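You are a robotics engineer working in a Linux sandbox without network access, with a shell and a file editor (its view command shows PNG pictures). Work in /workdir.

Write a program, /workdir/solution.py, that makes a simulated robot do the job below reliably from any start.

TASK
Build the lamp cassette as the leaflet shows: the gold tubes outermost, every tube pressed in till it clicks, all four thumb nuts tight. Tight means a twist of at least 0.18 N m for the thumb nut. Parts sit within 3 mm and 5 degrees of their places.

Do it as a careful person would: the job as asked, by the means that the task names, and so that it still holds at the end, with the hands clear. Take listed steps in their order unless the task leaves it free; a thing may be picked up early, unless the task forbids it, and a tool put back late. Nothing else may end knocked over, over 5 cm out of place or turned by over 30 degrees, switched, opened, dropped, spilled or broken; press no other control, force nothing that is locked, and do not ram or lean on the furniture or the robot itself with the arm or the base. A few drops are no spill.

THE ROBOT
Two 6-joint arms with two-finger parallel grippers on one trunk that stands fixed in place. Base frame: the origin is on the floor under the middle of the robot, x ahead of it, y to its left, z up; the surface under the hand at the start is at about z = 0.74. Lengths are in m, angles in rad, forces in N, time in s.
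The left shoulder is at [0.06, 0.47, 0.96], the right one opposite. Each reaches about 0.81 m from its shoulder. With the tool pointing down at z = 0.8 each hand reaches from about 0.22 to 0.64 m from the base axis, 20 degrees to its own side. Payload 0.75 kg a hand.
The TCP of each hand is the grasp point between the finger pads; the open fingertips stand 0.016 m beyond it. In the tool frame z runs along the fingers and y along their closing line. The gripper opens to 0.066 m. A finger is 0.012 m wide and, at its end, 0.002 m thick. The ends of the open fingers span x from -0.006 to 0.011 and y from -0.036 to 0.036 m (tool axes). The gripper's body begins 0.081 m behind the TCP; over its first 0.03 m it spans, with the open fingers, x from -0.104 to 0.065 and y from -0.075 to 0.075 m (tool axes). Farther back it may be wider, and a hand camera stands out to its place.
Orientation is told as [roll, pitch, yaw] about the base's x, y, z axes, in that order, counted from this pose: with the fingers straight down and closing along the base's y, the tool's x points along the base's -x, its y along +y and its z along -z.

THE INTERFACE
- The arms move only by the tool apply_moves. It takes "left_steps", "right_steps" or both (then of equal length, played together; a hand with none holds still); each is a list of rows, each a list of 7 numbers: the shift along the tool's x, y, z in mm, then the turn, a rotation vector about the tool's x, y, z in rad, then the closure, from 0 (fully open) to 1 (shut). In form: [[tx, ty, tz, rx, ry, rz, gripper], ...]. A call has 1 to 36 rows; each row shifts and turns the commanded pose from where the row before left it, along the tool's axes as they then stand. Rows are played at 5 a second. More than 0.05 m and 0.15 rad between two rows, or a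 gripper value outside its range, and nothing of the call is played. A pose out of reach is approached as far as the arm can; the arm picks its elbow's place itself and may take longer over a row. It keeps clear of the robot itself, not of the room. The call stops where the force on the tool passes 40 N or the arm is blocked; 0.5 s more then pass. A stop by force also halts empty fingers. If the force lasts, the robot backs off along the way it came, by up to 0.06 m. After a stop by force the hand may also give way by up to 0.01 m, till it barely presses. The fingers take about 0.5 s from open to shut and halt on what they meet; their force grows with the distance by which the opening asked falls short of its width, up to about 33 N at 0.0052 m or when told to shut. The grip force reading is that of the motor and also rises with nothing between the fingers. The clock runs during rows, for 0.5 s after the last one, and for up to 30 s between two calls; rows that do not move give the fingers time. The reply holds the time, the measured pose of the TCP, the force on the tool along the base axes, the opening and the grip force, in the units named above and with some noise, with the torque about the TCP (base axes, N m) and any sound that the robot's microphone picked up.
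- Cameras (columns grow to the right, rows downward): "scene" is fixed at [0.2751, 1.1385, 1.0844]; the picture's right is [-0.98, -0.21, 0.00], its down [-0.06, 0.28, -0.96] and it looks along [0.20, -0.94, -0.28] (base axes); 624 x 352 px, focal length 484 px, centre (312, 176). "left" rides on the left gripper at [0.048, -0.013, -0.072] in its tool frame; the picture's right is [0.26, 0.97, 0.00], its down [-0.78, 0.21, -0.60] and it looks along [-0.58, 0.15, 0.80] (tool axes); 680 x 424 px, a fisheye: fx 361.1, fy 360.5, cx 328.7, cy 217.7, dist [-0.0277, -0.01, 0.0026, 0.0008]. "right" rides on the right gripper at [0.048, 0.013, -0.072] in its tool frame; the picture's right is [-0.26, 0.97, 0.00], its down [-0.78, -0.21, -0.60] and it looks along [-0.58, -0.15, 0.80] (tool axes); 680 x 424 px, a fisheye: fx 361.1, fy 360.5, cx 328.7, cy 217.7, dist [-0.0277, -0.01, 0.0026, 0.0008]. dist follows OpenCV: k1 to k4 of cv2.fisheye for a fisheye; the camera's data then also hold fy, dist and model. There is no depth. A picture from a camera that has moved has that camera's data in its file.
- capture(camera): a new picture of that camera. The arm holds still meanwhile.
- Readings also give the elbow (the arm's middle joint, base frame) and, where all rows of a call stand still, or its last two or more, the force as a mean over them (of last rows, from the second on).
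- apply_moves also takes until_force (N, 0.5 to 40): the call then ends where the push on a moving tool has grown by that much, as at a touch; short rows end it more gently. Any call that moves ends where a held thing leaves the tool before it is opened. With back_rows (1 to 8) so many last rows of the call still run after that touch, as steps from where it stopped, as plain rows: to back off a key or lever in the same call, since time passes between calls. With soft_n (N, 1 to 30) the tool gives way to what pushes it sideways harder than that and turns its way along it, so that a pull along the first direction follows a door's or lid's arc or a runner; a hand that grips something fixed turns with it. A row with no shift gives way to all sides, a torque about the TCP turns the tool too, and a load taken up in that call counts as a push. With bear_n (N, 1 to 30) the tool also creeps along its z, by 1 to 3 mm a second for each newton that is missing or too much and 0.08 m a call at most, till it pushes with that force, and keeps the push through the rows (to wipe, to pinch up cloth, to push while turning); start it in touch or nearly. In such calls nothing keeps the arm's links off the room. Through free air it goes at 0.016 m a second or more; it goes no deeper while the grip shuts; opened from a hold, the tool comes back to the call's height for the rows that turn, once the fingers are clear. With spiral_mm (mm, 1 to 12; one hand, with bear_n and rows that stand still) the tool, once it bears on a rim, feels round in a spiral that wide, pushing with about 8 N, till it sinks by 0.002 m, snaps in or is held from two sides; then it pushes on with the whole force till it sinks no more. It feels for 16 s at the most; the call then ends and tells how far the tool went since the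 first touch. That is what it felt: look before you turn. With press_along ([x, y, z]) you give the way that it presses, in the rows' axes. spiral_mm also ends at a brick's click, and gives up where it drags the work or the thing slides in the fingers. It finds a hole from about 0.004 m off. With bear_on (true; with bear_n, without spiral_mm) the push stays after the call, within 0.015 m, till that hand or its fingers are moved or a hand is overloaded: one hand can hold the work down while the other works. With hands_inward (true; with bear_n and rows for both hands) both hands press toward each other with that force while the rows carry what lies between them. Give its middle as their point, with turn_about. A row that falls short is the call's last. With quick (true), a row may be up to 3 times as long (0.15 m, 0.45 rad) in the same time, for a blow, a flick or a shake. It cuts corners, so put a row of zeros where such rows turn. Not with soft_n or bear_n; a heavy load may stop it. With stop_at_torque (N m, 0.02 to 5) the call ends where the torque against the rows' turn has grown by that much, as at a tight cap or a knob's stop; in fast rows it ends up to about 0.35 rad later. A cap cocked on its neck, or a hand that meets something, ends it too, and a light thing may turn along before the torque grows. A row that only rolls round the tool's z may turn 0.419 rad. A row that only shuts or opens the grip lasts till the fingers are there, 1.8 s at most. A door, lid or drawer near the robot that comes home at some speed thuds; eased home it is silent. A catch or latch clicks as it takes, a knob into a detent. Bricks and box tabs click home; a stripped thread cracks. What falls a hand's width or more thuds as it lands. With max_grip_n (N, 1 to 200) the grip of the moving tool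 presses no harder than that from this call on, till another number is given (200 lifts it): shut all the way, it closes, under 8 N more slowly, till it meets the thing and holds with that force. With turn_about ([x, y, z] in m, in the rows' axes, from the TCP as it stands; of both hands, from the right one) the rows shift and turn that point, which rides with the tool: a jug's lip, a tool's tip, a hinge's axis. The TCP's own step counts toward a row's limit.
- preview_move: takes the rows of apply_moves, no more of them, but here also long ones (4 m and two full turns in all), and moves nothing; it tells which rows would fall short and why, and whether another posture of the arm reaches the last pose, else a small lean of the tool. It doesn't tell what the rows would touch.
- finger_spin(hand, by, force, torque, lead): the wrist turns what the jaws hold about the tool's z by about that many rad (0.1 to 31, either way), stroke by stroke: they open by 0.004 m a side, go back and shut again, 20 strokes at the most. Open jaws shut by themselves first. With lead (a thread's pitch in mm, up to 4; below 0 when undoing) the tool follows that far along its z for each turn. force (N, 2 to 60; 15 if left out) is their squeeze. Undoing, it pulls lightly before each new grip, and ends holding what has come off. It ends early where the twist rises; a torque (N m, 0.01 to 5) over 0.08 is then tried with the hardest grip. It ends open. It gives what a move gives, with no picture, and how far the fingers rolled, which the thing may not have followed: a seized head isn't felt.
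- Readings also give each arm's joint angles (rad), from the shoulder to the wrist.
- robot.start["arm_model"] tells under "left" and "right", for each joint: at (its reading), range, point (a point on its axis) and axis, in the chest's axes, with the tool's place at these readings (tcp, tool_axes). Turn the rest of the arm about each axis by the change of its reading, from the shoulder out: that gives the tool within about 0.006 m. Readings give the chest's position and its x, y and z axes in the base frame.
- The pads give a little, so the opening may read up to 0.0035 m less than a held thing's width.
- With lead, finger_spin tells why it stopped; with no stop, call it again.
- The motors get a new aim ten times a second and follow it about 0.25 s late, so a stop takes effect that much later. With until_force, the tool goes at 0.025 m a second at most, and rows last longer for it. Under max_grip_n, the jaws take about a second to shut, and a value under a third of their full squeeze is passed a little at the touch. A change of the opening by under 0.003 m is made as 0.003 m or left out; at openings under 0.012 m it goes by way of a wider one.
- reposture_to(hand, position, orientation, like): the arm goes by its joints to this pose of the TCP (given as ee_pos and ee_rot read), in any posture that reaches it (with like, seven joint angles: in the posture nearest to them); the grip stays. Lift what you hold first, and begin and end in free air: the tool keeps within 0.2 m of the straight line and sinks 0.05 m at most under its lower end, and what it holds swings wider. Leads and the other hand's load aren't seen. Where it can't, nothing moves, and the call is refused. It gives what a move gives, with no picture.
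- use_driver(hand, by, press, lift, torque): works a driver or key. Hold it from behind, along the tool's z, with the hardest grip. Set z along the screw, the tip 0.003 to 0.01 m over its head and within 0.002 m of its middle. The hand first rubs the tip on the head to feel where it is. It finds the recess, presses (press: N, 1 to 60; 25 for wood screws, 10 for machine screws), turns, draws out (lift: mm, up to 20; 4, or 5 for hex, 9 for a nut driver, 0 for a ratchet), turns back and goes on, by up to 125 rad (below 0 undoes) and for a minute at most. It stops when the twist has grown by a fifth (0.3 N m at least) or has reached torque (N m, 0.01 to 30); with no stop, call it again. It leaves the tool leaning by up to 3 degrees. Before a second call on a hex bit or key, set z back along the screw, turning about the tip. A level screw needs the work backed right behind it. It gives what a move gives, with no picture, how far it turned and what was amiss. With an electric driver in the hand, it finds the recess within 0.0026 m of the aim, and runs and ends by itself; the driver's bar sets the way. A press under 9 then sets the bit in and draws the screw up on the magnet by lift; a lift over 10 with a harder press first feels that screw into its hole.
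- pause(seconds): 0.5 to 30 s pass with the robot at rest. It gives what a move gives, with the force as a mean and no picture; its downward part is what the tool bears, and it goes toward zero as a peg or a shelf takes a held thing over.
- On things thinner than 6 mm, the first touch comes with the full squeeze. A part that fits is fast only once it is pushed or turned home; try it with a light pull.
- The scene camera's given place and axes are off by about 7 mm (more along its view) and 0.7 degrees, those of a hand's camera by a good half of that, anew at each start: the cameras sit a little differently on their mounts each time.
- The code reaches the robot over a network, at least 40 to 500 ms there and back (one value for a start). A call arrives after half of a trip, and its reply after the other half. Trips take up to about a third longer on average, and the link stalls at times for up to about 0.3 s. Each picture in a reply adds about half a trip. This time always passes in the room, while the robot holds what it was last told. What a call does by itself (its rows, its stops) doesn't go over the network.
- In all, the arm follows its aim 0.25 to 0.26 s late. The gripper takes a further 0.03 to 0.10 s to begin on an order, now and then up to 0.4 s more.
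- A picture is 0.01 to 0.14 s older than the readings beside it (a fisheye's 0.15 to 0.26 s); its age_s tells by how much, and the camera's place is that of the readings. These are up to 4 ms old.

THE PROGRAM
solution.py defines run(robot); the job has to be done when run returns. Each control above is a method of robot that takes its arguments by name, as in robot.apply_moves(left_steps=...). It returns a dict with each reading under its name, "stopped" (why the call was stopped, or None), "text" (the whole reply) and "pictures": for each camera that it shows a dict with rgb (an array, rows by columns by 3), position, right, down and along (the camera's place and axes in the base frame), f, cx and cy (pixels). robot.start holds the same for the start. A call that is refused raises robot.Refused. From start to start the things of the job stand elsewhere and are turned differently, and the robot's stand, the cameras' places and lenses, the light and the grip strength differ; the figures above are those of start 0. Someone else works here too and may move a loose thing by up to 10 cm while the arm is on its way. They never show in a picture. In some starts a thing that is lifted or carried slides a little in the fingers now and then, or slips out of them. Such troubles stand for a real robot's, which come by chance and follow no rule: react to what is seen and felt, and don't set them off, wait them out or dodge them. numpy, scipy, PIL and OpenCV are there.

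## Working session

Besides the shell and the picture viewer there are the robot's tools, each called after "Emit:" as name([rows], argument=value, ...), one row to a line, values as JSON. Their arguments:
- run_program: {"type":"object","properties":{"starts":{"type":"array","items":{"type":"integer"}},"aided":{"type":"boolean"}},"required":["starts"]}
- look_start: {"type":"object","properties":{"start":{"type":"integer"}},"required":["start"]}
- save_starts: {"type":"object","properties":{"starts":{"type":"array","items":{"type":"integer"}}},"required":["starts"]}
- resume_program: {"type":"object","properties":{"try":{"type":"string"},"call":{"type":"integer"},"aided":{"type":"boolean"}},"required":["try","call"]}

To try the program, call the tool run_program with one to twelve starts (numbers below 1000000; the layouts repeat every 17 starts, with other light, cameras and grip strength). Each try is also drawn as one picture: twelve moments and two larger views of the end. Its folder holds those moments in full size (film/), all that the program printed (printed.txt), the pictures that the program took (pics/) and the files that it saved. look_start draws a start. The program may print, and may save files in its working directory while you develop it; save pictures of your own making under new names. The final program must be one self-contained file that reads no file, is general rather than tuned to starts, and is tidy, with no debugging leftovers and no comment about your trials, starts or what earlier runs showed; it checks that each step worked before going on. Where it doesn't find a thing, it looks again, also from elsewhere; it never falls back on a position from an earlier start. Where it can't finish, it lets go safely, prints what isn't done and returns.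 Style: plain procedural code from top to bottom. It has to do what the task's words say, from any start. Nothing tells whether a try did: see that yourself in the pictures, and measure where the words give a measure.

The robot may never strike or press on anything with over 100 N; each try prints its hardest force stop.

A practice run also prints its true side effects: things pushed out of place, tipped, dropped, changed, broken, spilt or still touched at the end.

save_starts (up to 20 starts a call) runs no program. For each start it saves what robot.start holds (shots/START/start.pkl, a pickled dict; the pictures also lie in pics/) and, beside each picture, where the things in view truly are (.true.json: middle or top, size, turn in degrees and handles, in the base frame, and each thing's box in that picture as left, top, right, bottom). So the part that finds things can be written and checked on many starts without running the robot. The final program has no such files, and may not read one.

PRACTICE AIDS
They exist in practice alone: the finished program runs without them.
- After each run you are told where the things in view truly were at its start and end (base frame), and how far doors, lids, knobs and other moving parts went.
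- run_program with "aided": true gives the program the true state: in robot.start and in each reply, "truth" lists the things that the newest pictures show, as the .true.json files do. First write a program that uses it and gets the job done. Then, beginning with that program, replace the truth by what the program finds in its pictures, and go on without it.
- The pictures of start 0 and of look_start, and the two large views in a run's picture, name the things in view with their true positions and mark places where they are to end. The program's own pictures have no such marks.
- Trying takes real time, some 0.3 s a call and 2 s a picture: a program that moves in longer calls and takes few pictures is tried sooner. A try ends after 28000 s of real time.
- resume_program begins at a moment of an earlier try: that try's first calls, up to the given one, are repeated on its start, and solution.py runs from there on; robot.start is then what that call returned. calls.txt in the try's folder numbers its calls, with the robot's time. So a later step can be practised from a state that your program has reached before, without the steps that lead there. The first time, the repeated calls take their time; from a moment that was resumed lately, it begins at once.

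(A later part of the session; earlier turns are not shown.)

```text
   <1028> housing0 0.74 [-1.8  0.   2.7]
[1032 t=1328] stroke left True [1.4, 20.0, 6.7] tips z 23.4 lean 29
   <1036> housing0 0.91 [-6.9 -1.9 -8.4] | cradle1 0.65 [ 4.5 -4.1  0.7] | cradle1 0.65 [ 4.7 -4.5 -0. ] | cradle1 0.65 [ 1.3  1.  -3.3] | cradle1 0.65 [  8.1 -10.1   3.2] | cradle1 0.47 [ 2.8 -0.5  1.8] | cradle1 0.44 [ 3.4 -1.4  1. ] | cradle1 0.64 [-2.7 -7.9 -1.5] | cradle1 0.64 [-6.2 -2.4 -4.8] | cradle1 0.65 [  0.7 -13.5   1.7] | cradle1 0.47 [-10.8  -8.3  -0.8] | cradle1 0.43 [-10.2  -8.9  -1.2] | cradle1 0.64 [12.1 -1.   1.6] | cradle1 0.64 [ 8.7  4.5 -1.7] | cradle1 0.65 [15.5 -6.6  4.8] | cradle1 0.48 [16.4  7.3  4.5] | cradle1 0.44 [17.   6.7  4. ] | cradle1 0.65 [ 3.1 -2.1 -1.5] | cradle1 0.34 [  9.7  -6.2 -10.5] | cradle1 0.38 [ -2.1 -14.5  -0.7] | cradle1 0.16 [-7.6  1.  17.8] | cradle1 0.08 [ 11.8 -12.3   8.4] | cradle1 0.14 [ 3.9 -4.3  0.3]
[1036 t=1338] shove [0.06 0.   0.  ] -> (array([369.39,  12.44]), np.float64(-82.9148416942412)) true ([0.365, 0.015, 0.771], -83.0, 0)
[1036 t=1338] plan_twist cost 0.3 None right
   <1041> finger 0.90 [ 0. -0.  0.] | housing0 0.79 [1.3 3.3 1.1] | nut7 0.95 [ 0.2 -0.   0.1]
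   <1045> housing0 0.72 [-0.  -0.4 -0.1] | nut7 0.94 [0.1 0.  0. ]
   <1055> housing0 0.70 [ 0.1  0.4 -0. ] | nut7 0.94 [-0.2  0.   0.7]
   <1065> housing0 0.69 [ 0.2  0.2 -0.3] | nut7 0.94 [-0.2  0.   0.8]
   <1075> housing0 0.68 [ 0.   0.2 -0.1] | nut7 0.94 [-0.2  0.   0.9]
   <1083> housing0 0.68 [ 0.1 -0.2  0. ] | nut7 0.91 [-0.2 -0.   0.9]
   <1093> housing0 0.72 [-1.1 -0.2  0.1] | nut7 0.89 [0.9 0.  1.7]
   <1101> housing0 0.74 [0.6 0.4 0. ] | nut7 0.90 [0.1 0.1 0.1]
   <1111> housing0 0.71 [ 0.1  0.3 -0.1] | nut7 0.89 [-0.3 -0.   0.7]
   [1115 t=1461 apply_moves] stopped in row 3 (right hand): the torque grew by the amount asked; the commanded pose is now the measured one
   <1121> housing0 0.71 [ 0.1 -0.   0.1] | nut7 0.89 [-0.1 -0.   0.2]
[1128 t=1473] twists_on 0.038 q -2.45
[1132 t=1476] twists_on 0.200 q -2.33
[1135 t=1479] twists_on 0.460 q -2.19
[1137 t=1482] tighten True (array([11.61, 80.08,  0.75]), ([0.457, -0.084, 0.797], -5.0, 0))
The lamp cassette is built.
calls 1139 pictures 184 real 1619 cpu 61

start 108: the program ran to its end; ended at 1602 s after 1180 calls; force stops 0; side effects: none; picture: runs/043_start108/film.png
truly, at the start (base frame, m): cassette housing middle [0.485, 0.032, 0.771], turned -97.0 degrees; wire guard middle [0.426, -0.242, 0.753], turned -90.0 degrees; end cover middle [0.47, 0.455, 0.75], turned -90.0 degrees; end cover middle [0.578, -0.425, 0.75], turned 102.0 degrees; gold quartz tube middle [0.457, 0.296, 0.761], turned -85.0 degrees; ruby quartz tube middle [0.423, 0.293, 0.761], turned -85.0 degrees; ruby quartz tube middle [0.491, 0.299, 0.761], turned -85.0 degrees; ruby quartz tube middle [0.592, 0.308, 0.761], turned -85.0 degrees; ruby quartz tube middle [0.524, 0.302, 0.761], turned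 -85.0 degrees; gold quartz tube middle [0.558, 0.305, 0.761], turned -85.0 degrees; thumb nut middle [0.312, 0.127, 0.749], turned -133.0 degrees; thumb nut middle [0.317, 0.348, 0.749], turned -23.0 degrees; thumb nut middle [0.32, 0.436, 0.749], turned 122.0 degrees; thumb nut middle [0.351, 0.262, 0.749], turned -92.0 degrees; lamp cradle middle [0.509, 0.301, 0.749], turned -85.0 degrees
truly, at the end (base frame, m): cassette housing middle [0.362, 0.046, 0.771], turned -96.0 degrees; wire guard middle [0.363, 0.046, 0.793], turned 84.0 degrees; end cover middle [0.372, 0.143, 0.795], turned 84.0 degrees; end cover middle [0.352, -0.051, 0.795], turned -96.0 degrees; gold quartz tube middle [0.447, 0.038, 0.768], turned -96.0 degrees; ruby quartz tube middle [0.379, 0.045, 0.768], turned -95.0 degrees; ruby quartz tube middle [0.413, 0.041, 0.768], turned -96.0 degrees; ruby quartz tube middle [0.311, 0.051, 0.768], turned -95.0 degrees; ruby quartz tube middle [0.345, 0.048, 0.768], turned -95.0 degrees; gold quartz tube middle [0.277, 0.055, 0.768], turned -96.0 degrees; thumb nut middle [0.293, 0.164, 0.797], turned -2.0 degrees; thumb nut middle [0.272, -0.055, 0.797], turned 161.0 degrees; thumb nut middle [0.431, -0.071, 0.797], turned 147.0 degrees; thumb nut middle [0.452, 0.148, 0.797], turned -136.0 degrees; lamp cradle middle [0.508, 0.301, 0.749], turned -85.0 degrees
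sts_on 0.229 q -2.18
[982 t=1295] twists_on 0.530 q -2.03
[984 t=1299] tighten True (array([ 12.37, -79.72,   3.16]), ([0.453, 0.151, 0.797], -129.0, 0))
[984 t=1299] checkpoint 19
[984 t=1299] ===== tighten_nut ['nut8']
[984 t=1299] plan_twist cost 0.0 None right
   <989> finger 0.60 [ 0. -0. -0.] | housing0 0.89 [  2.6 -10.3   1. ] | nut8 0.93 [ 0.2  0.  -0.2]
   <993> housing0 0.85 [-0.  -0.8 -0.1] | nut8 0.92 [ 0.4  0.1 -0.2]
   <1003> housing0 0.86 [ 0.2 -0.3 -0.1] | nut8 0.95 [0.1 0.  0.5]
   <1013> housing0 0.85 [-0.3  0.4  0.3] | nut8 0.91 [ 0.  -0.1  0.8]
   <1023> housing0 0.84 [ 0.2 -0.1  0.1] | nut8 0.92 [ 0.1 -0.   0.6]
   <1031> housing0 0.83 [-0.1 -0.  -0. ] | nut8 0.92 [-0.  -0.   0.8]
   <1039> housing0 0.83 [0.1 0.  0.1] | nut8 0.88 [-0.  -0.   0.9]
   <1049> housing0 0.83 [-0.1 -0.  -0.1] | nut8 0.88 [ 0.  -0.   0.9]
   <1059> housing0 0.83 [ 0.   0.1 -0. ] | nut8 0.88 [-0.  -0.   0.8]
   [1061 t=1431 apply_moves] stopped in row 3 (right hand): the torque grew by the amount asked; the commanded pose is now the measured one
   <1067> housing0 0.85 [-0.1  0.2 -0. ] | nut8 0.87 [0.1 0.  0.3]
[1074 t=1444] twists_on 0.036 q -2.46
[1078 t=1448] twists_on 0.448 q -2.33
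[1080 t=1451] tighten True (array([ 11.74, -79.67,   2.69]), ([0.273, -0.054, 0.797], 165.0, 0))
[1080 t=1451] checkpoint 20
[1080 t=1451] ===== tighten_nut ['nut7']
[1080 t=1451] plan_twist cost 0.0 None right
   <1084> finger 0.95 [ 0. -0.  0.] | housing0 0.81 [-1.1  3.9  0.6] | nut7 0.94 [0.1 0.1 0.1]
   <1088> housing0 0.81 [-0.  -0.4 -0.1] | nut7 0.94 [ 0.3  0.3 -0.1]
   <1098> housing0 0.81 [ 0.1 -0.2  0.2] | nut7 0.95 [0.2 0.3 0.3]
   <1108> housing0 0.81 [ 0.  -0.3  0.3] | nut7 0.94 [0.  0.2 0.6]
   <1116> housing0 0.80 [-0.1 -0.   0.1] | nut7 0.94 [0.1 0.2 0.6]
   <1126> housing0 0.81 [ 0.  -0.1 -0. ] | nut7 0.93 [0.  0.1 0.6]
   <1136> housing0 0.80 [ 0.1 -0.5 -0.1] | nut7 0.89 [0.  0.1 0.7]
   <1146> housing0 0.80 [-0.  -0.1  0. ] | nut7 0.87 [-0.   0.1  0.8]
   <1156> housing0 0.80 [-0.  -0.1  0.2] | nut7 0.88 [-0.1  0.   0.8]
   [1160 t=1576 apply_moves] stopped in row 3 (right hand): the torque grew by the amount asked; the commanded pose is now the measured one
   <1166> housing0 0.80 [-1.2  0.6 -0.1] | nut7 0.88 [-0.   0.   0.3]
[1173 t=1589] twists_on 0.032 q -2.46
[1177 t=1592] twists_on 0.453 q -2.33
[1179 t=1595] tighten True (array([12.85, 81.  ,  3.32]), ([0.431, -0.07, 0.797], 151.0, 0))
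The lamp cassette is built.
calls 1181 pictures 182 real 1753 cpu 62

start 109: the program ran to its end; ended at 1668 s after 1184 calls; force stops 0; side effects: none; picture: runs/043_start109/film.png
truly, at the start (base frame, m): cassette housing middle [0.443, 0.106, 0.771], turned -88.0 degrees; wire guard middle [0.433, -0.142, 0.753], turned -95.0 degrees; end cover middle [0.488, 0.612, 0.75], turned 83.0 degrees; end cover middle [0.363, -0.366, 0.75], turned -74.0 degrees; gold quartz tube middle [0.378, 0.398, 0.761], turned -95.0 degrees; ruby quartz tube middle [0.345, 0.401, 0.761], turned -95.0 degrees; ruby quartz tube middle [0.412, 0.395, 0.761], turned -95.0 degrees; ruby quartz tube middle [0.514, 0.387, 0.761], turned -95.0 degrees; ruby quartz tube middle [0.446, 0.393, 0.761], turned -95.0 degrees; gold quartz tube middle [0.48, 0.39, 0.761], turned -95.0 degrees; thumb nut middle [0.259, 0.123, 0.749], turned 16.0 degrees; thumb nut middle [0.667, 0.391, 0.749], turned -84.0 degrees; thumb nut middle [0.247, 0.489, 0.749], turned 69.0 degrees; thumb nut middle [0.26, 0.246, 0.749], turned 142.0 degrees; lamp cradle middle [0.431, 0.394, 0.749], turned -95.0 degrees
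truly, at the end (base frame, m): cassette housing middle [0.371, 0.011, 0.771], turned -85.0 degrees; wire guard middle [0.371, 0.01, 0.793], turned -85.0 degrees; end cover middle [0.363, 0.107, 0.795], turned 95.0 degrees; end cover middle [0.379, -0.087, 0.795], turned -85.0 degrees; gold quartz tube middle [0.456, 0.017, 0.768], turned 95.0 degrees; ruby quartz tube middle [0.422, 0.015, 0.768], turned -85.0 degrees; ruby quartz tube middle [0.388, 0.012, 0.768], turned -85.0 degrees; ruby quartz tube middle [0.354, 0.009, 0.768], turned -86.0 degrees; ruby quartz tube middle [0.32, 0.007, 0.768], turned -86.0 degrees; gold quartz tube middle [0.286, 0.004, 0.768], turned -85.0 degrees; thumb nut middle [0.442, 0.127, 0.797], turned 104.0 degrees; thumb nut middle [0.46, -0.093, 0.797], turned -150.0 degrees; thumb nut middle [0.3, -0.105, 0.797], turned 149.0 degrees; thumb nut middle [0.283, 0.114, 0.797], turned 137.0 degrees; lamp cradle middle [0.43, 0.394, 0.749], turned -95.0 degrees
.2  0.  -0.1]
   <1000> housing0 0.87 [ 0.1 -0.4  0.1] | nut7 0.92 [-0.   0.   0.3]
   <1008> housing0 0.86 [-0.2 -0.6  0.4] | nut7 0.92 [-0.2  0.   0.6]
   <1018> housing0 0.86 [ 0.2 -0.3  0.2] | nut7 0.93 [-0.2  0.   0.8]
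   <1026> housing0 0.85 [-0.  -0.3  0.2] | nut7 0.91 [-0.1  0.1  0.7]
   <1034> housing0 0.84 [-0.4 -0.3  0.4] | nut7 0.89 [-0.1  0.   0.7]
   <1044> housing0 0.82 [ 0.1 -0.1  0.3] | nut7 0.88 [-0.1  0.   0.9]
   <1052> housing0 0.82 [ 0.1 -0.3  0.3] | nut7 0.88 [-0.1  0.   0.8]
   [1054 t=1461 apply_moves] stopped in row 3 (right hand): the torque grew by the amount asked; the commanded pose is now the measured one
   <1060> housing0 0.83 [-0.2  0.1 -0.1] | nut7 0.87 [0.1 0.1 0.2]
[1065 t=1472] twists_on 0.036 q -2.45
[1069 t=1476] twists_on 0.198 q -2.32
[1072 t=1480] twists_on 0.433 q -2.19
[1074 t=1482] tighten True (array([ 12.85, -80.35,   2.67]), ([0.294, -0.034, 0.797], 151.0, 0))
[1074 t=1482] checkpoint 20
[1074 t=1482] ===== tighten_nut ['nut8']
[1074 t=1482] plan_twist cost 10.8 [0.07 0.   0.  ] right
   <1079> housing0 0.79 [-1.8  0.9  2.5]
[1083 t=1504] stroke left True [2.6, 17.5, 6.3] tips z 24.3 lean 30
   <1087> housing0 0.88 [-6.8 -4.7 -9.1] | cradle1 0.73 [-1.3  0.6  3.4]
[1087 t=1514] shove [0.07 0.   0.  ] -> (array([373.97,  14.58]), np.float64(-84.87320987580306)) true ([0.371, 0.011, 0.771], -86.0, 0)
[1087 t=1514] plan_twist cost 0.3 None right
   <1092> finger 0.85 [ 0. -0.  0.] | housing0 0.86 [3.9 6.6 1.1] | nut8 0.93 [ 0.  -0.1 -0.1]
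   <1096> housing0 0.83 [-0.4 -0.1  0.1] | nut8 0.91 [0.1 0.1 0.1]
   <1104> housing0 0.83 [-0.2 -0.1  0.3] | nut8 0.92 [0.  0.1 0.5]
   <1114> housing0 0.82 [ 0.  -0.  -0.2] | nut8 0.92 [0.  0.  0.7]
   <1124> housing0 0.82 [-0.3 -0.  -0.1] | nut8 0.92 [-0.   0.1  0.8]
   <1134> housing0 0.81 [-0.2 -0.2  0. ] | nut8 0.93 [0.  0.  0.8]
   <1142> housing0 0.82 [ 0.2  0.1 -0.1] | nut8 0.90 [0.1 0.  0.8]
   <1150> housing0 0.81 [-0.1  0.  -0.1] | nut8 0.90 [0.  0.  0.8]
   <1160> housing0 0.82 [-0.2 -0.1  0.1] | nut8 0.88 [-0.  -0.   0.9]
   [1164 t=1641 apply_moves] stopped in row 3 (right hand): the torque grew by the amount asked; the commanded pose is now the measured one
   <1170> housing0 0.83 [ 0.1  0.1 -0.1] | nut8 0.89 [ 0.1 -0.   0.1]
[1177 t=1655] twists_on -0.002 q -2.46
[1181 t=1659] twists_on 0.325 q -2.33
[1183 t=1661] tighten True (array([12.34, 80.36,  2.17]), ([0.46, -0.093, 0.797], -149.0, 0))
The lamp cassette is built.
calls 1185 pictures 191 real 1794 cpu 59

start 110: the program ran to its end; ended at 2097 s after 1444 calls; force stops 1, the hardest at 40 N; side effects: none; picture: runs/043_start110/film.png
truly, at the start (base frame, m): cassette housing middle [0.446, 0.093, 0.771], turned -84.0 degrees; wire guard middle [0.458, -0.143, 0.753], turned -89.0 degrees; end cover middle [0.42, 0.505, 0.75], turned -90.0 degrees; end cover middle [0.443, -0.368, 0.75], turned 29.0 degrees; gold quartz tube middle [0.413, 0.362, 0.761], turned -89.0 degrees; ruby quartz tube middle [0.379, 0.361, 0.761], turned -89.0 degrees; ruby quartz tube middle [0.447, 0.363, 0.761], turned -89.0 degrees; ruby quartz tube middle [0.549, 0.364, 0.761], turned -89.0 degrees; ruby quartz tube middle [0.481, 0.363, 0.761], turned -89.0 degrees; gold quartz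 tube middle [0.515, 0.364, 0.761], turned -89.0 degrees; thumb nut middle [0.406, 0.609, 0.749], turned 158.0 degrees; thumb nut middle [0.254, 0.24, 0.749], turned -93.0 degrees; thumb nut middle [0.27, 0.181, 0.749], turned -16.0 degrees; thumb nut middle [0.251, 0.013, 0.749], turned -111.0 degrees; lamp cradle middle [0.466, 0.363, 0.749], turned -89.0 degrees; cassette leaflet middle [0.735, 0.064, 0.873], turned -89.0 degrees
truly, at the end (base frame, m): cassette housing middle [0.384, -0.001, 0.771], turned -82.0 degrees; wire guard middle [0.384, 0.0, 0.793], turned -82.0 degrees; end cover middle [0.371, 0.095, 0.795], turned 98.0 degrees; end cover middle [0.396, -0.099, 0.795], turned -82.0 degrees; gold quartz tube middle [0.468, 0.01, 0.768], turned -82.0 degrees; ruby quartz tube middle [0.434, 0.005, 0.768], turned -82.0 degrees; ruby quartz tube middle [0.333, -0.007, 0.768], turned -82.0 degrees; ruby quartz tube middle [0.4, 0.001, 0.768], turned -82.0 degrees; ruby quartz tube middle [0.367, -0.004, 0.768], turned -82.0 degrees; gold quartz tube middle [0.299, -0.013, 0.768], turned -82.0 degrees; thumb nut middle [0.448, 0.118, 0.797], turned 88.0 degrees; thumb nut middle [0.29, 0.097, 0.797], turned -105.0 degrees; thumb nut middle [0.477, -0.1, 0.797], turned 132.0 degrees; thumb nut middle [0.319, -0.121, 0.797], turned -137.0 degrees; lamp cradle middle [0.463, 0.363, 0.749], turned -89.0 degrees
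1264> housing0 0.91 [ 0.2 -0.  -0.1] | nut9 0.89 [-0.1 -0.1  0.8]
   <1274> housing0 0.92 [-0.2 -0.2  0.2] | nut9 0.90 [-0.  -0.1  0.8]
   <1282> housing0 0.90 [-0.  -0.1  0. ] | nut9 0.92 [ 0.  -0.   0.8]
   <1292> housing0 0.89 [ 0.1  0.4 -0.1] | nut9 0.85 [-0.  -0.   0.9]
   <1300> housing0 0.89 [ 0.  -0.2 -0. ] | nut9 0.87 [ 0.  -0.   0.8]
   [1302 t=1864 apply_moves] stopped in row 3 (right hand): the torque grew by the amount asked; the commanded pose is now the measured one
   <1308> housing0 0.90 [-0.1  0.1  0.1] | nut9 0.87 [0.  0.1 0.2]
[1315 t=1878] twists_on 0.031 q -2.45
[1319 t=1882] twists_on 0.310 q -2.32
[1322 t=1885] twists_on 0.170 q -2.16
[1325 t=1888] twists_on 0.436 q -2.04
[1327 t=1891] tighten True (array([ 10.94, -79.86,   2.13]), ([0.305, -0.019, 0.797], -134.0, 0))
[1327 t=1891] checkpoint 20
[1327 t=1891] ===== tighten_nut ['nut10']
[1327 t=1891] plan_twist cost 11.7 [0.1 0.  0. ] right
   <1332> housing0 0.73 [-3.7 -0.4  2.4]
[1336 t=1915] stroke left True [1.7, 19.3, 5.9] tips z 23.5 lean 30
   <1341> housing0 0.79 [ 5.8 -0.1  0.2]
[1345 t=1929] stroke left True [0.3, 18.1, 6.4] tips z 22.1 lean 23
   <1350> housing0 0.89 [ 0.6 -7.4 -1.1] | cradle1 0.74 [-5.3 -5.7 -1.9]
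[1350 t=1941] shove [0.1 0.  0. ] -> (array([378.99,  -1.41]), np.float64(-82.58221768072731)) true ([0.384, -0.001, 0.771], -82.0, 0)
[1350 t=1941] plan_twist cost 0.2 None right
   <1354> finger 0.87 [ 0. -0.  0.] | housing0 0.82 [-2.1  1.7  1.4] | nut10 0.95 [0.1 0.1 0.8]
   <1358> housing0 0.78 [-0.1  0.2 -0.3] | nut10 0.93 [0.2 0.1 0. ]
   <1368> housing0 0.79 [ 0.  -0.1  0.2] | nut10 0.92 [-0.1  0.1  0.8]
   <1376> housing0 0.78 [-0.1  0.2  0.1] | nut10 0.93 [-0.1  0.   0.8]
   <1386> housing0 0.77 [ 0.2 -0.3 -0.3] | nut10 0.94 [-0.1  0.   0.8]
   <1396> housing0 0.75 [ 0.1 -0.1 -0.1] | nut10 0.93 [ 0.2 -0.   1.3]
   <1404> housing0 0.78 [-0.1  0.4  0.1] | nut10 0.89 [-0.   0.   0.5]
   <1414> housing0 0.78 [-0.3 -0.3 -0.1] | nut10 0.89 [0.2 0.  0.9]
   <1422> housing0 0.79 [0.3 0.2 0.2] | nut10 0.87 [-0.1  0.   0.7]
   [1426 t=2071 apply_moves] stopped in row 3 (right hand): the torque grew by the amount asked; the commanded pose is now the measured one
   <1432> housing0 0.81 [ 0.   0.1 -0.1] | nut10 0.86 [0.1 0.  0.2]
[1437 t=2083] twists_on -0.009 q -2.45
[1441 t=2087] twists_on 0.326 q -2.32
[1443 t=2090] tighten True (array([11.69, 80.84,  1.26]), ([0.477, -0.1, 0.797], 133.0, 0))
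The lamp cassette is built.
calls 1445 pictures 223 real 2329 cpu 92

start 111: the program ran to its end; ended at 1412 s after 1133 calls; force stops 0; side effects: none; picture: runs/043_start111/film.png
truly, at the start (base frame, m): cassette housing middle [0.512, 0.107, 0.771], turned 1.0 degrees; wire guard middle [0.465, -0.167, 0.753], turned -116.0 degrees; end cover middle [0.576, 0.582, 0.75], turned 105.0 degrees; end cover middle [0.539, -0.397, 0.75], turned -51.0 degrees; gold quartz tube middle [0.455, 0.354, 0.761], turned -89.0 degrees; ruby quartz tube middle [0.421, 0.353, 0.761], turned -89.0 degrees; ruby quartz tube middle [0.489, 0.355, 0.761], turned -89.0 degrees; ruby quartz tube middle [0.591, 0.357, 0.761], turned -89.0 degrees; ruby quartz tube middle [0.523, 0.355, 0.761], turned -89.0 degrees; gold quartz tube middle [0.557, 0.356, 0.761], turned -89.0 degrees; thumb nut middle [0.379, 0.487, 0.749], turned 92.0 degrees; thumb nut middle [0.326, 0.373, 0.749], turned -147.0 degrees; thumb nut middle [0.332, 0.28, 0.749], turned 50.0 degrees; thumb nut middle [0.321, 0.161, 0.749], turned 135.0 degrees; lamp cradle middle [0.508, 0.355, 0.749], turned -89.0 degrees
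truly, at the end (base frame, m): cassette housing middle [0.392, -0.053, 0.771], turned 5.0 degrees; wire guard middle [0.391, -0.052, 0.793], turned -175.0 degrees; end cover middle [0.489, -0.045, 0.795], turned 5.0 degrees; end cover middle [0.295, -0.061, 0.795], turned -175.0 degrees; gold quartz tube middle [0.384, 0.032, 0.768], turned 5.0 degrees; ruby quartz tube middle [0.387, -0.002, 0.768], turned 5.0 degrees; ruby quartz tube middle [0.396, -0.104, 0.768], turned 5.0 degrees; ruby quartz tube middle [0.39, -0.036, 0.768], turned 5.0 degrees; ruby quartz tube middle [0.393, -0.07, 0.768], turned 5.0 degrees; gold quartz tube middle [0.399, -0.137, 0.768], turned 5.0 degrees; thumb nut middle [0.494, 0.037, 0.797], turned -11.0 degrees; thumb nut middle [0.275, 0.017, 0.797], turned 168.0 degrees; thumb nut middle [0.508, -0.123, 0.797], turned 125.0 degrees; thumb nut middle [0.289, -0.142, 0.797], turned 29.0 degrees; lamp cradle middle [0.506, 0.355, 0.749], turned -89.0 degrees
233 q -2.32
[1016 t=1241] twists_on 0.488 q -2.18
[1018 t=1244] tighten True (array([12.49, 81.18,  4.27]), ([0.275, -0.026, 0.797], 30.0, 0))
[1018 t=1244] checkpoint 20
[1018 t=1244] ===== tighten_nut ['nut8']
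[1018 t=1244] plan_twist cost 12.4 [-0.   -0.12 -0.  ] right
   <1022> housing0 0.85 [-1.   5.4 -2.6]
[1026 t=1260] stroke left True [1.1, 17.5, 6.9] tips z 23.4 lean 25
   <1031> housing0 0.86 [-2.4  2.7  0.1]
[1035 t=1273] stroke left True [2.3, 16.8, 6.4] tips z 21.3 lean 23
   <1040> housing0 0.90 [-3.1 -3.5 -1.8] | cradle1 0.70 [-1.6 -0.6 -0.9] | cradle1 0.70 [-1.3 -0.6 -1.1] | cradle1 0.70 [ -6.  -10.6  -8. ] | cradle1 0.69 [2.5 9.2 5.9] | cradle1 0.49 [ 1.3  5.9 -7.7] | cradle1 0.70 [ 6.2 19.6 13.3] | cradle1 0.69 [ 0.5 -6.6 10.1] | cradle1 0.70 [ -4.3 -16.7   3.3] | cradle1 0.70 [ 4.2  3.5 17.5] | cradle1 0.51 [2.7 0.5 3.8] | cradle1 0.34 [ 2.7 -4.5 19. ] | cradle1 0.69 [ -3.3   5.4 -12.4] | cradle1 0.69 [ -7.6  -4.6 -19.5] | cradle1 0.70 [ 0.6 15.3 -5.3] | cradle1 0.52 [ -0.3  11.8 -19.3] | cradle1 0.53 [-4.9 -3.7 -8. ] | cradle1 0.28 [  4.5  13.  -11.1] | cradle1 0.50 [-11.4  13.7 -11.4] | cradle1 0.08 [-6.1 -7.3 -4.3] | cradle1 0.06 [  2.  -10.   -2.5]
[1040 t=1284] shove [-0.   -0.12 -0.  ] -> (array([388.06, -49.01]), np.float64(5.739556170477239)) true ([0.392, -0.053, 0.771], 5.0, 0)
[1040 t=1284] plan_twist cost 4.9 None right
   <1044> finger 0.93 [ 0.  0. -0.] | housing0 0.76 [-1.6  1.7 -0.2] | nut8 0.96 [ 0.2  0.1 -0. ]
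   <1048> housing0 0.74 [-0.5 -0.3 -0.1] | nut8 0.96 [ 0.2  0.1 -0.2]
   <1058> housing0 0.75 [-0.5  0.   0.4] | nut8 0.96 [0.1 0.1 0.3]
   <1066> housing0 0.74 [-0.2 -0.1 -0.3] | nut8 0.96 [0.2 0.1 0.5]
   <1074> housing0 0.73 [-0.   0.3  0.3] | nut8 0.95 [0.  0.  0.8]
   <1082> housing0 0.73 [-0.4 -0.3  0. ] | nut8 0.93 [0.1 0.1 0.7]
   <1090> housing0 0.74 [-0.2  0.2 -0. ] | nut8 0.92 [0.1 0.1 0.8]
   <1098> housing0 0.72 [ 0.1 -0.3 -0.1] | nut8 0.91 [0.1 0.  0.7]
   <1106> housing0 0.71 [ 0.   0.4 -0.1] | nut8 0.90 [0.1 0.1 0.7]
   [1110 t=1386 apply_moves] stopped in row 3 (right hand): the torque grew by the amount asked; the commanded pose is now the measured one
   <1116> housing0 0.75 [-0.6 -0.3  0. ] | nut8 0.91 [-0.  -0.   0.2]
[1123 t=1397] twists_on 0.026 q -2.45
[1127 t=1401] twists_on 0.195 q -2.31
[1130 t=1403] twists_on 0.351 q -2.18
[1132 t=1406] tighten True (array([ 13.03, -80.52,   3.15]), ([0.508, -0.123, 0.797], 140.0, 0))
The lamp cassette is built.
calls 1134 pictures 186 real 1569 cpu 64

start 115: the program ran to its end; ended at 1677 s after 1144 calls; force stops 0; side effects: none; picture: runs/043_start115/film.png
truly, at the start (base frame, m): cassette housing middle [0.482, 0.03, 0.771], turned -85.0 degrees; wire guard middle [0.494, -0.241, 0.753], turned 108.0 degrees; end cover middle [0.485, 0.525, 0.75], turned 91.0 degrees; end cover middle [0.497, -0.45, 0.75], turned -81.0 degrees; gold quartz tube middle [0.411, 0.304, 0.761], turned -91.0 degrees; ruby quartz tube middle [0.377, 0.304, 0.761], turned -91.0 degrees; ruby quartz tube middle [0.445, 0.304, 0.761], turned -91.0 degrees; ruby quartz tube middle [0.547, 0.303, 0.761], turned -91.0 degrees; ruby quartz tube middle [0.479, 0.303, 0.761], turned -91.0 degrees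; gold quartz tube middle [0.513, 0.303, 0.761], turned -91.0 degrees; thumb nut middle [0.285, 0.311, 0.749], turned -177.0 degrees; thumb nut middle [0.306, -0.037, 0.749], turned -64.0 degrees; thumb nut middle [0.313, 0.223, 0.749], turned -160.0 degrees; thumb nut middle [0.297, 0.403, 0.749], turned 164.0 degrees; lamp cradle middle [0.463, 0.303, 0.749], turned -91.0 degrees
truly, at the end (base frame, m): cassette housing middle [0.363, -0.001, 0.771], turned -83.0 degrees; wire guard middle [0.364, -0.001, 0.793], turned 97.0 degrees; end cover middle [0.352, 0.095, 0.795], turned 97.0 degrees; end cover middle [0.376, -0.099, 0.795], turned -83.0 degrees; gold quartz tube middle [0.279, -0.012, 0.768], turned -83.0 degrees; ruby quartz tube middle [0.414, 0.005, 0.768], turned 97.0 degrees; ruby quartz tube middle [0.313, -0.008, 0.768], turned -82.0 degrees; ruby quartz tube middle [0.38, 0.001, 0.768], turned -83.0 degrees; ruby quartz tube middle [0.346, -0.003, 0.768], turned -83.0 degrees; gold quartz tube middle [0.447, 0.009, 0.768], turned 97.0 degrees; thumb nut middle [0.298, -0.12, 0.797], turned -115.0 degrees; thumb nut middle [0.27, 0.098, 0.797], turned 164.0 degrees; thumb nut middle [0.429, 0.118, 0.797], turned -174.0 degrees; thumb nut middle [0.456, -0.1, 0.797], turned -157.0 degrees; lamp cradle middle [0.461, 0.304, 0.749], turned -91.0 degrees
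.48 [ 0.3 -4.2  1.1] | housing0 0.41 [-8.6 14.9 -1.7] | housing0 0.66 [-18.8  13.3   0.2] | housing0 0.41 [ 8.2 16.9 -1.8] | housing0 0.31 [ 1.8 -2.7  0.5] | housing0 0.48 [-0.2 -1.9  0.8] | housing0 0.47 [17.4  1.2  0.2] | housing0 0.66 [-15.  -18.5   0. ] | housing0 0.41 [ 12.  -14.8  -1.9] | housing0 0.31 [ 0.6  0.6 -0.7] | nut7 0.91 [0.  0.1 0.6]
   <1107> housing0 0.65 [-0.3 -0.   0.1] | housing0 0.65 [-0.4 -0.2 -0. ] | housing0 0.41 [ 6.4  1.1 -1. ] | housing0 0.66 [-17.3  -2.2   0.1] | housing0 0.42 [-1.7 -0.3 -1.3] | housing0 0.44 [ 0.7  1.  -0.9] | housing0 0.46 [ 1.3 -3.5  1.1] | housing0 0.66 [14.5 17.7 -0.1] | housing0 0.48 [-15.9  -5.5   1.2] | housing0 0.40 [ 7.9 17.1 -1.7] | housing0 0.44 [-1.2 16.9 -0.8] | housing0 0.66 [  1.5 -16.   -0. ] | housing0 0.42 [  8.3 -14.8  -1.1] | housing0 0.46 [-16.7  -2.4   0.3] | housing0 0.31 [-2.3 -1.8  0.5] | housing0 0.31 [ 0.5  1.3 -0.8] | nut7 0.87 [-0.   0.1  0.9]
   <1117> housing0 0.65 [ 0.1 -0.1 -0. ] | housing0 0.66 [-0.1 -0.3  0. ] | housing0 0.40 [-6.8 -0.8 -1.7] | housing0 0.66 [-16.9  -2.3   0.1] | housing0 0.42 [-1.3 -0.3 -1.3] | housing0 0.44 [ 1.2  1.  -1.1] | housing0 0.66 [-2.  15.5  0.1] | housing0 0.66 [14.9 17.5 -0. ] | housing0 0.47 [-16.3  -5.3   1.1] | housing0 0.40 [ 8.1 17.1 -1.6] | housing0 0.44 [-0.7 16.9 -1. ] | housing0 0.47 [ 0.6 -0.6  0.2] | housing0 0.45 [ 16.3 -13.8  -0.2] | housing0 0.46 [-16.8  -3.6   1. ] | housing0 0.31 [-1.8 -0.6 -0.8] | housing0 0.31 [ 0.8  1.4 -1. ] | nut7 0.89 [-0.   0.1  0.7]
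   [1121 t=1642 apply_moves] stopped in row 3 (right hand): the torque grew by the amount asked; the commanded pose is now the measured one
   <1127> housing0 0.65 [-0.  -0.1 -0.3] | housing0 0.65 [ 0.  -0.1 -0.3] | housing0 0.65 [16.9  1.9 -0.4] | housing0 0.65 [-16.8  -2.1  -0.1] | housing0 0.42 [-1.5 -0.2 -1.6] | housing0 0.45 [ 1.2  1.2 -1.2] | housing0 0.65 [-1.9 15.8 -0.1] | housing0 0.40 [ 4.8 17.  -1.7] | housing0 0.65 [-18.7  13.8   0. ] | housing0 0.43 [-0.6 16.1 -1.8] | housing0 0.45 [-0.7 17.1 -1.1] | housing0 0.46 [ 0.7 -0.7  0.1] | housing0 0.43 [-13.5 -17.6  -1.9] | housing0 0.65 [-14.9 -18.   -0.2] | housing0 0.31 [-1.8 -0.4 -1.1] | housing0 0.33 [ 1.   1.9 -1.5] | nut7 0.88 [0.1 0.1 0.1]
[1134 t=1660] twists_on 0.024 q -2.45
[1138 t=1664] twists_on 0.203 q -2.32
[1141 t=1666] twists_on 0.373 q -2.18
[1143 t=1670] tighten True (array([12.95, 80.3 ,  2.46]), ([0.456, -0.1, 0.797], -150.0, 0))
The lamp cassette is built.
calls 1145 pictures 184 real 1848 cpu 96

start 116: the program ran to its end; ended at 1936 s after 1231 calls; force stops 0; side effects: none; picture: runs/043_start116/film.png
truly, at the start (base frame, m): cassette housing middle [0.516, 0.086, 0.771], turned -1.0 degrees; wire guard middle [0.483, -0.145, 0.753], turned -87.0 degrees; end cover middle [0.483, 0.611, 0.75], turned -40.0 degrees; end cover middle [0.63, -0.368, 0.75], turned -111.0 degrees; gold quartz tube middle [0.487, 0.346, 0.761], turned -90.0 degrees; ruby quartz tube middle [0.453, 0.346, 0.761], turned -90.0 degrees; ruby quartz tube middle [0.521, 0.346, 0.761], turned -90.0 degrees; ruby quartz tube middle [0.623, 0.346, 0.761], turned -90.0 degrees; ruby quartz tube middle [0.555, 0.346, 0.761], turned -90.0 degrees; gold quartz tube middle [0.589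, 0.346, 0.761], turned -90.0 degrees; thumb nut middle [0.391, 0.473, 0.749], turned -104.0 degrees; thumb nut middle [0.389, 0.425, 0.749], turned 4.0 degrees; thumb nut middle [0.357, 0.142, 0.749], turned -77.0 degrees; thumb nut middle [0.351, 0.215, 0.749], turned 82.0 degrees; lamp cradle middle [0.539, 0.346, 0.749], turned -90.0 degrees
truly, at the end (base frame, m): cassette housing middle [0.39, -0.051, 0.77], turned 3.0 degrees; wire guard middle [0.39, -0.051, 0.792], turned -177.0 degrees; end cover middle [0.487, -0.048, 0.795], turned 2.0 degrees; end cover middle [0.294, -0.056, 0.792], turned -177.0 degrees; gold quartz tube middle [0.394, -0.136, 0.767], turned -178.0 degrees; ruby quartz tube middle [0.393, -0.102, 0.767], turned 3.0 degrees; ruby quartz tube middle [0.391, -0.068, 0.767], turned 3.0 degrees; ruby quartz tube middle [0.388, 0.0, 0.767], turned 3.0 degrees; ruby quartz tube middle [0.39, -0.034, 0.767], turned 3.0 degrees; gold quartz tube middle [0.387, 0.034, 0.767], turned 3.0 degrees; thumb nut middle [0.277, 0.024, 0.794], turned -172.0 degrees; thumb nut middle [0.497, 0.034, 0.797], turned -24.0 degrees; thumb nut middle [0.284, -0.136, 0.794], turned -84.0 degrees; thumb nut middle [0.504, -0.126, 0.797], turned -51.0 degrees; lamp cradle middle [0.534, 0.346, 0.749], turned -90.0 degrees
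101 t=1700] twists_on 0.297 q -2.16
[1104 t=1704] twists_on 0.408 q -2.03
[1106 t=1707] tighten True (array([12.72, 81.23,  1.89]), ([0.499, 0.19, 0.797], -8.0, 1))
[1106 t=1707] checkpoint 20
[1106 t=1707] ===== tighten_nut ['nut9']
[1106 t=1707] plan_twist cost 13.7 [-0.   -0.17 -0.  ] right
   <1110> housing0 0.80 [ 1.4 -1.7 -0.9]
[1114 t=1728] stroke left True [-0.5, 15.2, 5.4] tips z 22.9 lean 23
   <1119> housing0 0.84 [-1.4  4.6 -0.3]
[1123 t=1745] stroke left True [-2.2, 17.3, 5.6] tips z 24.9 lean 25
   <1128> housing0 0.81 [ 2.7  3.  -1.5] | cradle1 0.58 [ 0.2 -2.2  0.4] | cradle1 0.60 [ 1.  -2.5 -0.1] | cradle1 0.57 [ -3.4 -11.9  -7. ] | cradle1 0.59 [4.9 6.8 7.1] | cradle1 0.45 [ 0.1  5.1 -5.8] | cradle1 0.59 [ 8.5 16.4 14.4] | cradle1 0.59 [ 2.9 -8.3 11.4] | cradle1 0.44 [ 6.   8.9 12.8] | cradle1 0.59 [ 6.6  1.3 18.8] | cradle1 0.45 [ 2.1 -0.6  5.5] | cradle1 0.46 [  6.4 -13.    4. ] | cradle1 0.60 [ -1.1   3.1 -11.5] | cradle1 0.59 [ -5.1  -6.5 -18.8] | cradle1 0.60 [ 2.7 12.9 -4.2] | cradle1 0.48 [-11.9   5.5  -3.1] | cradle1 0.46 [-2.8 -6.8 -7. ] | cradle1 0.14 [ -0.3  -2.2 -20.1] | cradle1 0.09 [-0.6 -5.1 -5. ] | cradle1 0.08 [ -0.2 -10.3  26.3]
[1128 t=1756] shove [-0.   -0.17 -0.  ] -> (array([393.02, -54.71]), np.float64(3.786682767762794)) true ([0.393, -0.049, 0.77], 4.0, 1)
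[1128 t=1756] plan_twist cost 2.1 None right
   <1132> finger 0.95 [0. 0. 0.] | housing0 0.77 [-2.6  2.1 -0.9] | nut9 0.94 [ 0.2 -0.  -0.3]
   <1136> housing0 0.71 [-0.4  0.1 -0.2] | nut9 0.93 [ 0.4  0.1 -0.3]
   <1146> housing0 0.71 [-1.7  0.1 -0.1] | nut9 0.94 [0.3 0.1 0.1]
   <1154> housing0 0.69 [-0.1  0.1  0.3] | nut9 0.94 [ 0.1 -0.   0.7]
   <1164> housing0 0.69 [-0.1 -0.  -0. ] | nut9 0.91 [ 0.1 -0.   0.8]
   <1174> housing0 0.69 [-1.4  0.3 -0.1] | nut9 0.92 [0.1 0.  0.6]
   <1182> housing0 0.69 [-0.1  0.1  0.1] | nut9 0.89 [ 0.  -0.   0.8]
   <1194> housing0 0.69 [ 0.1 -0.3 -0.3] | nut9 0.89 [0.1 0.  0.6]
   <1204> housing0 0.69 [-0.   0.3  0.1] | nut9 0.89 [ 0.  -0.   0.9]
   [1208 t=1903 apply_moves] stopped in row 3 (right hand): the torque grew by the amount asked; the commanded pose is now the measured one
   <1214> housing0 0.71 [-0.5 -0.1 -0.2] | nut9 0.89 [ 0.1 -0.   0.1]
[1221 t=1918] twists_on 0.020 q -2.45
[1225 t=1922] twists_on 0.197 q -2.32
[1228 t=1925] twists_on 0.500 q -2.19
[1230 t=1929] tighten True (array([ 13.4 , -79.72,   2.88]), ([0.504, -0.125, 0.797], -47.0, 1))
The lamp cassette is built.
calls 1232 pictures 197 real 2040 cpu 91

start 117: the program ran to its end; ended at 739 s after 524 calls; force stops 0; side effects: none; picture: runs/043_start117/film.png
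truly, at the start (base frame, m): cassette housing middle [0.325, 0.153, 0.771], turned 179.0 degrees; wire guard middle [0.407, -0.073, 0.753], turned 84.0 degrees; end cover middle [0.426, 0.629, 0.75], turned -66.0 degrees; end cover middle [0.363, -0.325, 0.75], turned -157.0 degrees; gold quartz tube middle [0.33, 0.402, 0.761], turned -84.0 degrees; ruby quartz tube middle [0.297, 0.398, 0.761], turned -84.0 degrees; ruby quartz tube middle [0.364, 0.406, 0.761], turned -84.0 degrees; ruby quartz tube middle [0.466, 0.417, 0.761], turned -84.0 degrees; ruby quartz tube middle [0.398, 0.409, 0.761], turned -84.0 degrees; gold quartz tube middle [0.432, 0.413, 0.761], turned -84.0 degrees; thumb nut middle [0.21, 0.402, 0.749], turned -114.0 degrees; thumb nut middle [0.23, 0.479, 0.749], turned -161.0 degrees; thumb nut middle [0.51, 0.266, 0.749], turned -135.0 degrees; thumb nut middle [0.203, 0.315, 0.749], turned 39.0 degrees; lamp cradle middle [0.383, 0.408, 0.749], turned -84.0 degrees; cassette leaflet middle [0.662, 0.065, 0.873], turned -95.0 degrees
truly, at the end (base frame, m): cassette housing middle [0.356, 0.031, 0.771], turned 180.0 degrees; wire guard middle [0.356, 0.03, 0.793], turned 180.0 degrees; end cover middle [0.453, 0.031, 0.795], turned 0.0 degrees; end cover middle [0.363, -0.325, 0.75], turned -157.0 degrees; gold quartz tube middle [0.356, 0.116, 0.768], turned 0.0 degrees; ruby quartz tube middle [0.356, 0.082, 0.768], turned 0.0 degrees; ruby quartz tube middle [0.356, 0.048, 0.768], turned 0.0 degrees; ruby quartz tube middle [0.355, -0.02, 0.768], turned 0.0 degrees; ruby quartz tube middle [0.356, 0.014, 0.768], turned 0.0 degrees; gold quartz tube middle [0.355, -0.054, 0.768], turned 0.0 degrees; thumb nut middle [0.23,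 0.479, 0.749], turned -161.0 degrees; thumb nut middle [0.548, 0.391, 0.749], turned -121.0 degrees; lamp cradle middle [0.378, 0.408, 0.749], turned -84.0 degrees
.24  0.05 -0.11]
   <470> guard2 0.93 [-0.1  0.  -0. ] | guard2 0.93 [-0.1 -0.  -0.1] | housing0 0.90 [-0.2 -0.2 -0.1]
[470 t=656] inspect_seat True err [-0.19 -0.23  2.24 -0.13 -0.33  0.11]
   <474> housing0 0.89 [-0.5 -0.6 -1.7] | guard2 0.97 [ 0.1 -0.  -0.4] | guard2 0.96 [ 0.2 -0.  -0.5] | guard2 0.97 [ 0.1 -0.  -0.4]
[474 t=662] place guard2 True (array([-0.04, -0.05,  0.29,  0.  ,  0.  ]), ([0.356, 0.03, 0.793], 180.0, 0))
[474 t=662] checkpoint 11
[474 t=662] ===== install ['cover', 'studs4']
[474 t=662] plan_part cost 2.7 left cover3 lean -15 width 52 shift None
   <478> finger 0.98 [0. 0. 0.] | cover3 0.99 [1.2 5.3 4.8]
   <482> finger 1.00 [-0.  0.  0.] | cover3 0.98 [0.5 0.2 0.3]
   <488> cover3 0.92 [ 1.2  0.2 -1.1] | cover3 0.92 [ 1.3  0.3 -1.1]
[488 t=684] take cover3 True width 51.2 in hand [ 1.02  0.14 -0.54 -0.33 -0.13 -0.04]
   <493> cover3 0.90 [-0.   0.1  0. ] | cover3 0.89 [ 0.   0.1 -0. ] | housing0 0.86 [ 1.7  3.1 -5. ] | studs4 None [0. 0. 0.]
[493 t=698] inspect_seat True err [-15.62   3.53  51.83   0.95   0.42   0.29]
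   <497> cover3 0.91 [ 0. -0. -0.] | cover3 0.91 [ 0. -0. -0.] | housing0 0.84 [-0.4 -0.3 -0.1] | studs4 None [0. 0. 0.]
[497 t=702] inspect_seat True err [-13.74   0.67  43.01   0.27   0.47  -0.24]
   <501> cover3 0.89 [ 0.2 -0.1 -0.1] | cover3 0.89 [ 0.3 -0.1 -0.2] | housing0 0.91 [-0.6  0.4  0. ] | studs4 None [0. 0. 0.]
[501 t=707] inspect_seat True err [-0.79  0.99 21.35  0.35  0.08 -0.04]
   <505> cover3 0.89 [ 0.  -0.1  0. ] | cover3 0.88 [ 0.  -0.2  0. ] | housing0 0.90 [-0.7 -0.1  0.2] | studs4 None [0. 0. 0.]
[505 t=711] inspect_seat True err [-1.2   0.94 22.93  0.12 -0.05  0.14]
[517 t=724] sink from err [ 0.28  0.43 17.81  0.02 -0.02 -0.28] dz [ -0.8  -3.2  -4.5  -6.7  -9.  -11.2 -14.2 -16.7 -18.  -18.1] dxy [0.4 0.5 0.3] to err [ 0.56 -0.15 -0.33 -0.32 -0.12 -0.43]
   <519> cover3 0.83 [ 0.2 -0.1 -0.3] | cover3 0.83 [ 0.2 -0.1 -0.4] | housing0 0.86 [ 0.   0.1 -0.5] | studs4 0.66 [-0.1 -0.4  0.1]
[519 t=725] inspect_seat True err [-0.04 -0.09 -0.15  0.06 -0.18 -0.42]
   <523> housing0 0.90 [ 0.6 -0.4 -0.1] | cover3 0.90 [-0.2 -0.3 -0.1] | cover3 0.91 [ 0.3  2.1 -1.8] | cover3 0.90 [-0.2 -0.3 -0.1]
[523 t=730] place cover3 True (array([-0.12,  0.17,  0.  ,  0.  ,  0.  ]), ([0.453, 0.031, 0.795], 0.0, 0))
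[523 t=730] checkpoint 12
[523 t=730] ===== install ['cover', 'studs6']
[523 t=730] plan_part cost inf
The lamp cassette isn't finished: a cover part is out of reach
calls 525 pictures 105 real 759 cpu 47

start 118: the program ran to its end; ended at 1508 s after 1179 calls; force stops 1, the hardest at 40 N; side effects: none; picture: runs/043_start118/film.png
truly, at the start (base frame, m): cassette housing middle [0.399, 0.074, 0.771], turned -1.0 degrees; wire guard middle [0.446, -0.159, 0.753], turned -83.0 degrees; end cover middle [0.454, 0.577, 0.75], turned 7.0 degrees; end cover middle [0.43, -0.389, 0.75], turned -128.0 degrees; gold quartz tube middle [0.379, 0.324, 0.761], turned -96.0 degrees; ruby quartz tube middle [0.345, 0.327, 0.761], turned -96.0 degrees; ruby quartz tube middle [0.413, 0.321, 0.761], turned -96.0 degrees; ruby quartz tube middle [0.514, 0.311, 0.761], turned -96.0 degrees; ruby quartz tube middle [0.447, 0.318, 0.761], turned -96.0 degrees; gold quartz tube middle [0.48, 0.314, 0.761], turned -96.0 degrees; thumb nut middle [0.266, 0.443, 0.749], turned -104.0 degrees; thumb nut middle [0.376, 0.578, 0.749], turned -103.0 degrees; thumb nut middle [0.266, 0.494, 0.749], turned 154.0 degrees; thumb nut middle [0.247, 0.254, 0.749], turned 47.0 degrees; lamp cradle middle [0.431, 0.319, 0.749], turned -96.0 degrees; cassette leaflet middle [0.697, 0.222, 0.873], turned -87.0 degrees
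truly, at the end (base frame, m): cassette housing middle [0.382, -0.02, 0.771], turned 0.0 degrees; wire guard middle [0.381, -0.02, 0.793], turned 0.0 degrees; end cover middle [0.285, -0.021, 0.795], turned 180.0 degrees; end cover middle [0.479, -0.022, 0.795], turned 0.0 degrees; gold quartz tube middle [0.382, 0.065, 0.768], turned 0.0 degrees; ruby quartz tube middle [0.382, 0.031, 0.768], turned 0.0 degrees; ruby quartz tube middle [0.382, -0.003, 0.768], turned 0.0 degrees; ruby quartz tube middle [0.382, -0.037, 0.768], turned 0.0 degrees; ruby quartz tube middle [0.382, -0.071, 0.768], turned 0.0 degrees; gold quartz tube middle [0.382, -0.105, 0.768], turned 0.0 degrees; thumb nut middle [0.272, -0.1, 0.797], turned -136.0 degrees; thumb nut middle [0.492, -0.101, 0.797], turned 86.0 degrees; thumb nut middle [0.272, 0.06, 0.797], turned 100.0 degrees; thumb nut middle [0.492, 0.059, 0.797], turned -7.0 degrees; lamp cradle middle [0.425, 0.32, 0.749], turned -95.0 degrees
-2.18
[1055 t=1324] tighten True (array([13.76, 81.2 ,  2.58]), ([0.492, 0.155, 0.797], 7.0, 0))
[1055 t=1324] checkpoint 20
[1055 t=1324] ===== tighten_nut ['nut9']
[1055 t=1324] plan_twist cost 11.7 [-0.  -0.1 -0. ] right
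   <1059> housing0 0.86 [ 2.1 -4.2 -0.1]
[1063 t=1342] stroke left True [2.3, 16.8, 6.8] tips z 23.9 lean 23
   <1068> housing0 0.86 [-0.5  1.4  0. ]
[1072 t=1354] stroke left True [2.6, 19.9, 6.3] tips z 22.8 lean 21
   <1077> housing0 0.88 [-5.9 -1.4 -3.4] | cradle1 0.72 [ 1.1 -0.2  0.8] | cradle1 0.72 [-1.  -0.   2.1] | cradle1 0.71 [ 2.6 10.4  6.6] | cradle1 0.72 [ -4.6 -10.5  -2.6] | cradle1 0.46 [ -2.3 -10.5   3.5] | cradle1 0.45 [ 2.8  8.7 -1.2] | cradle1 0.72 [-3.8  4.2 -9.1] | cradle1 0.72 [-0.2 14.7 -4.6] | cradle1 0.72 [ -7.6  -6.3 -13.6] | cradle1 0.46 [-4.4 -6.4 -8.3] | cradle1 0.32 [ -4.5   3.5 -13.1] | cradle1 0.72 [ 1.7 -4.3 13.3] | cradle1 0.71 [ 5.1  6.2 18. ] | cradle1 0.72 [ -2.1 -14.7   8.8] | cradle1 0.31 [ 2.3 -1.8 18.9] | cradle1 0.45 [ 5.3  4.3 10.3] | cradle1 0.21 [-23.7  -5.6  -7. ] | cradle1 0.14 [4.5 2.9 9.7] | cradle1 0.26 [ -9.7   7.1 -12.9] | cradle1 0.16 [ 4.  -2.  13.8]
[1077 t=1364] shove [-0.  -0.1 -0. ] -> (array([376.03, -18.84]), np.float64(0.2883015998419889)) true ([0.382, -0.02, 0.771], 0.0, 0)
[1077 t=1364] plan_twist cost 3.5 None right
   <1081> finger 0.95 [-0. -0. -0.] | housing0 0.76 [-1.8 -3.2 -2.3] | nut9 0.96 [ 0.3  0.1 -0.1]
   <1085> housing0 0.71 [-0.9  0.3  0.1] | nut9 0.95 [ 0.2 -0.1 -0. ]
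   <1095> housing0 0.71 [ 0.2  0.1 -0. ] | nut9 0.96 [ 0.2 -0.   0.4]
   <1105> housing0 0.70 [-0.2  0.1  0.2] | nut9 0.96 [ 0.1 -0.1  0.7]
   <1117> housing0 0.69 [-0.  -0.1 -0.2] | nut9 0.96 [ 0.1 -0.   0.7]
   <1125> housing0 0.69 [-0.3 -0.   0. ] | nut9 0.96 [ 0.1 -0.   0.7]
   <1133> housing0 0.69 [-0.1  0.2 -0. ] | nut9 0.93 [ 0.1 -0.   0.8]
   <1143> housing0 0.67 [-0.3 -0.4  0.2] | nut9 0.91 [0.1 0.  0.9]
   <1151> housing0 0.70 [-0.   0.1 -0.4] | nut9 0.91 [ 0.  -0.   0.8]
   [1153 t=1479 apply_moves] stopped in row 3 (right hand): the torque grew by the amount asked; the commanded pose is now the measured one
   <1159> housing0 0.70 [0.2 0.1 0.1] | nut9 0.91 [ 0.  -0.   0.2]
[1166 t=1491] twists_on 0.012 q -2.45
[1170 t=1494] twists_on 0.202 q -2.31
[1173 t=1496] twists_on 0.200 q -2.16
[1176 t=1499] twists_on 0.314 q -2.02
[1178 t=1501] tighten True (array([ 13.11, -79.42,   2.25]), ([0.492, -0.101, 0.797], 98.0, 0))
The lamp cassette is built.
calls 1180 pictures 185 real 1711 cpu 66
```

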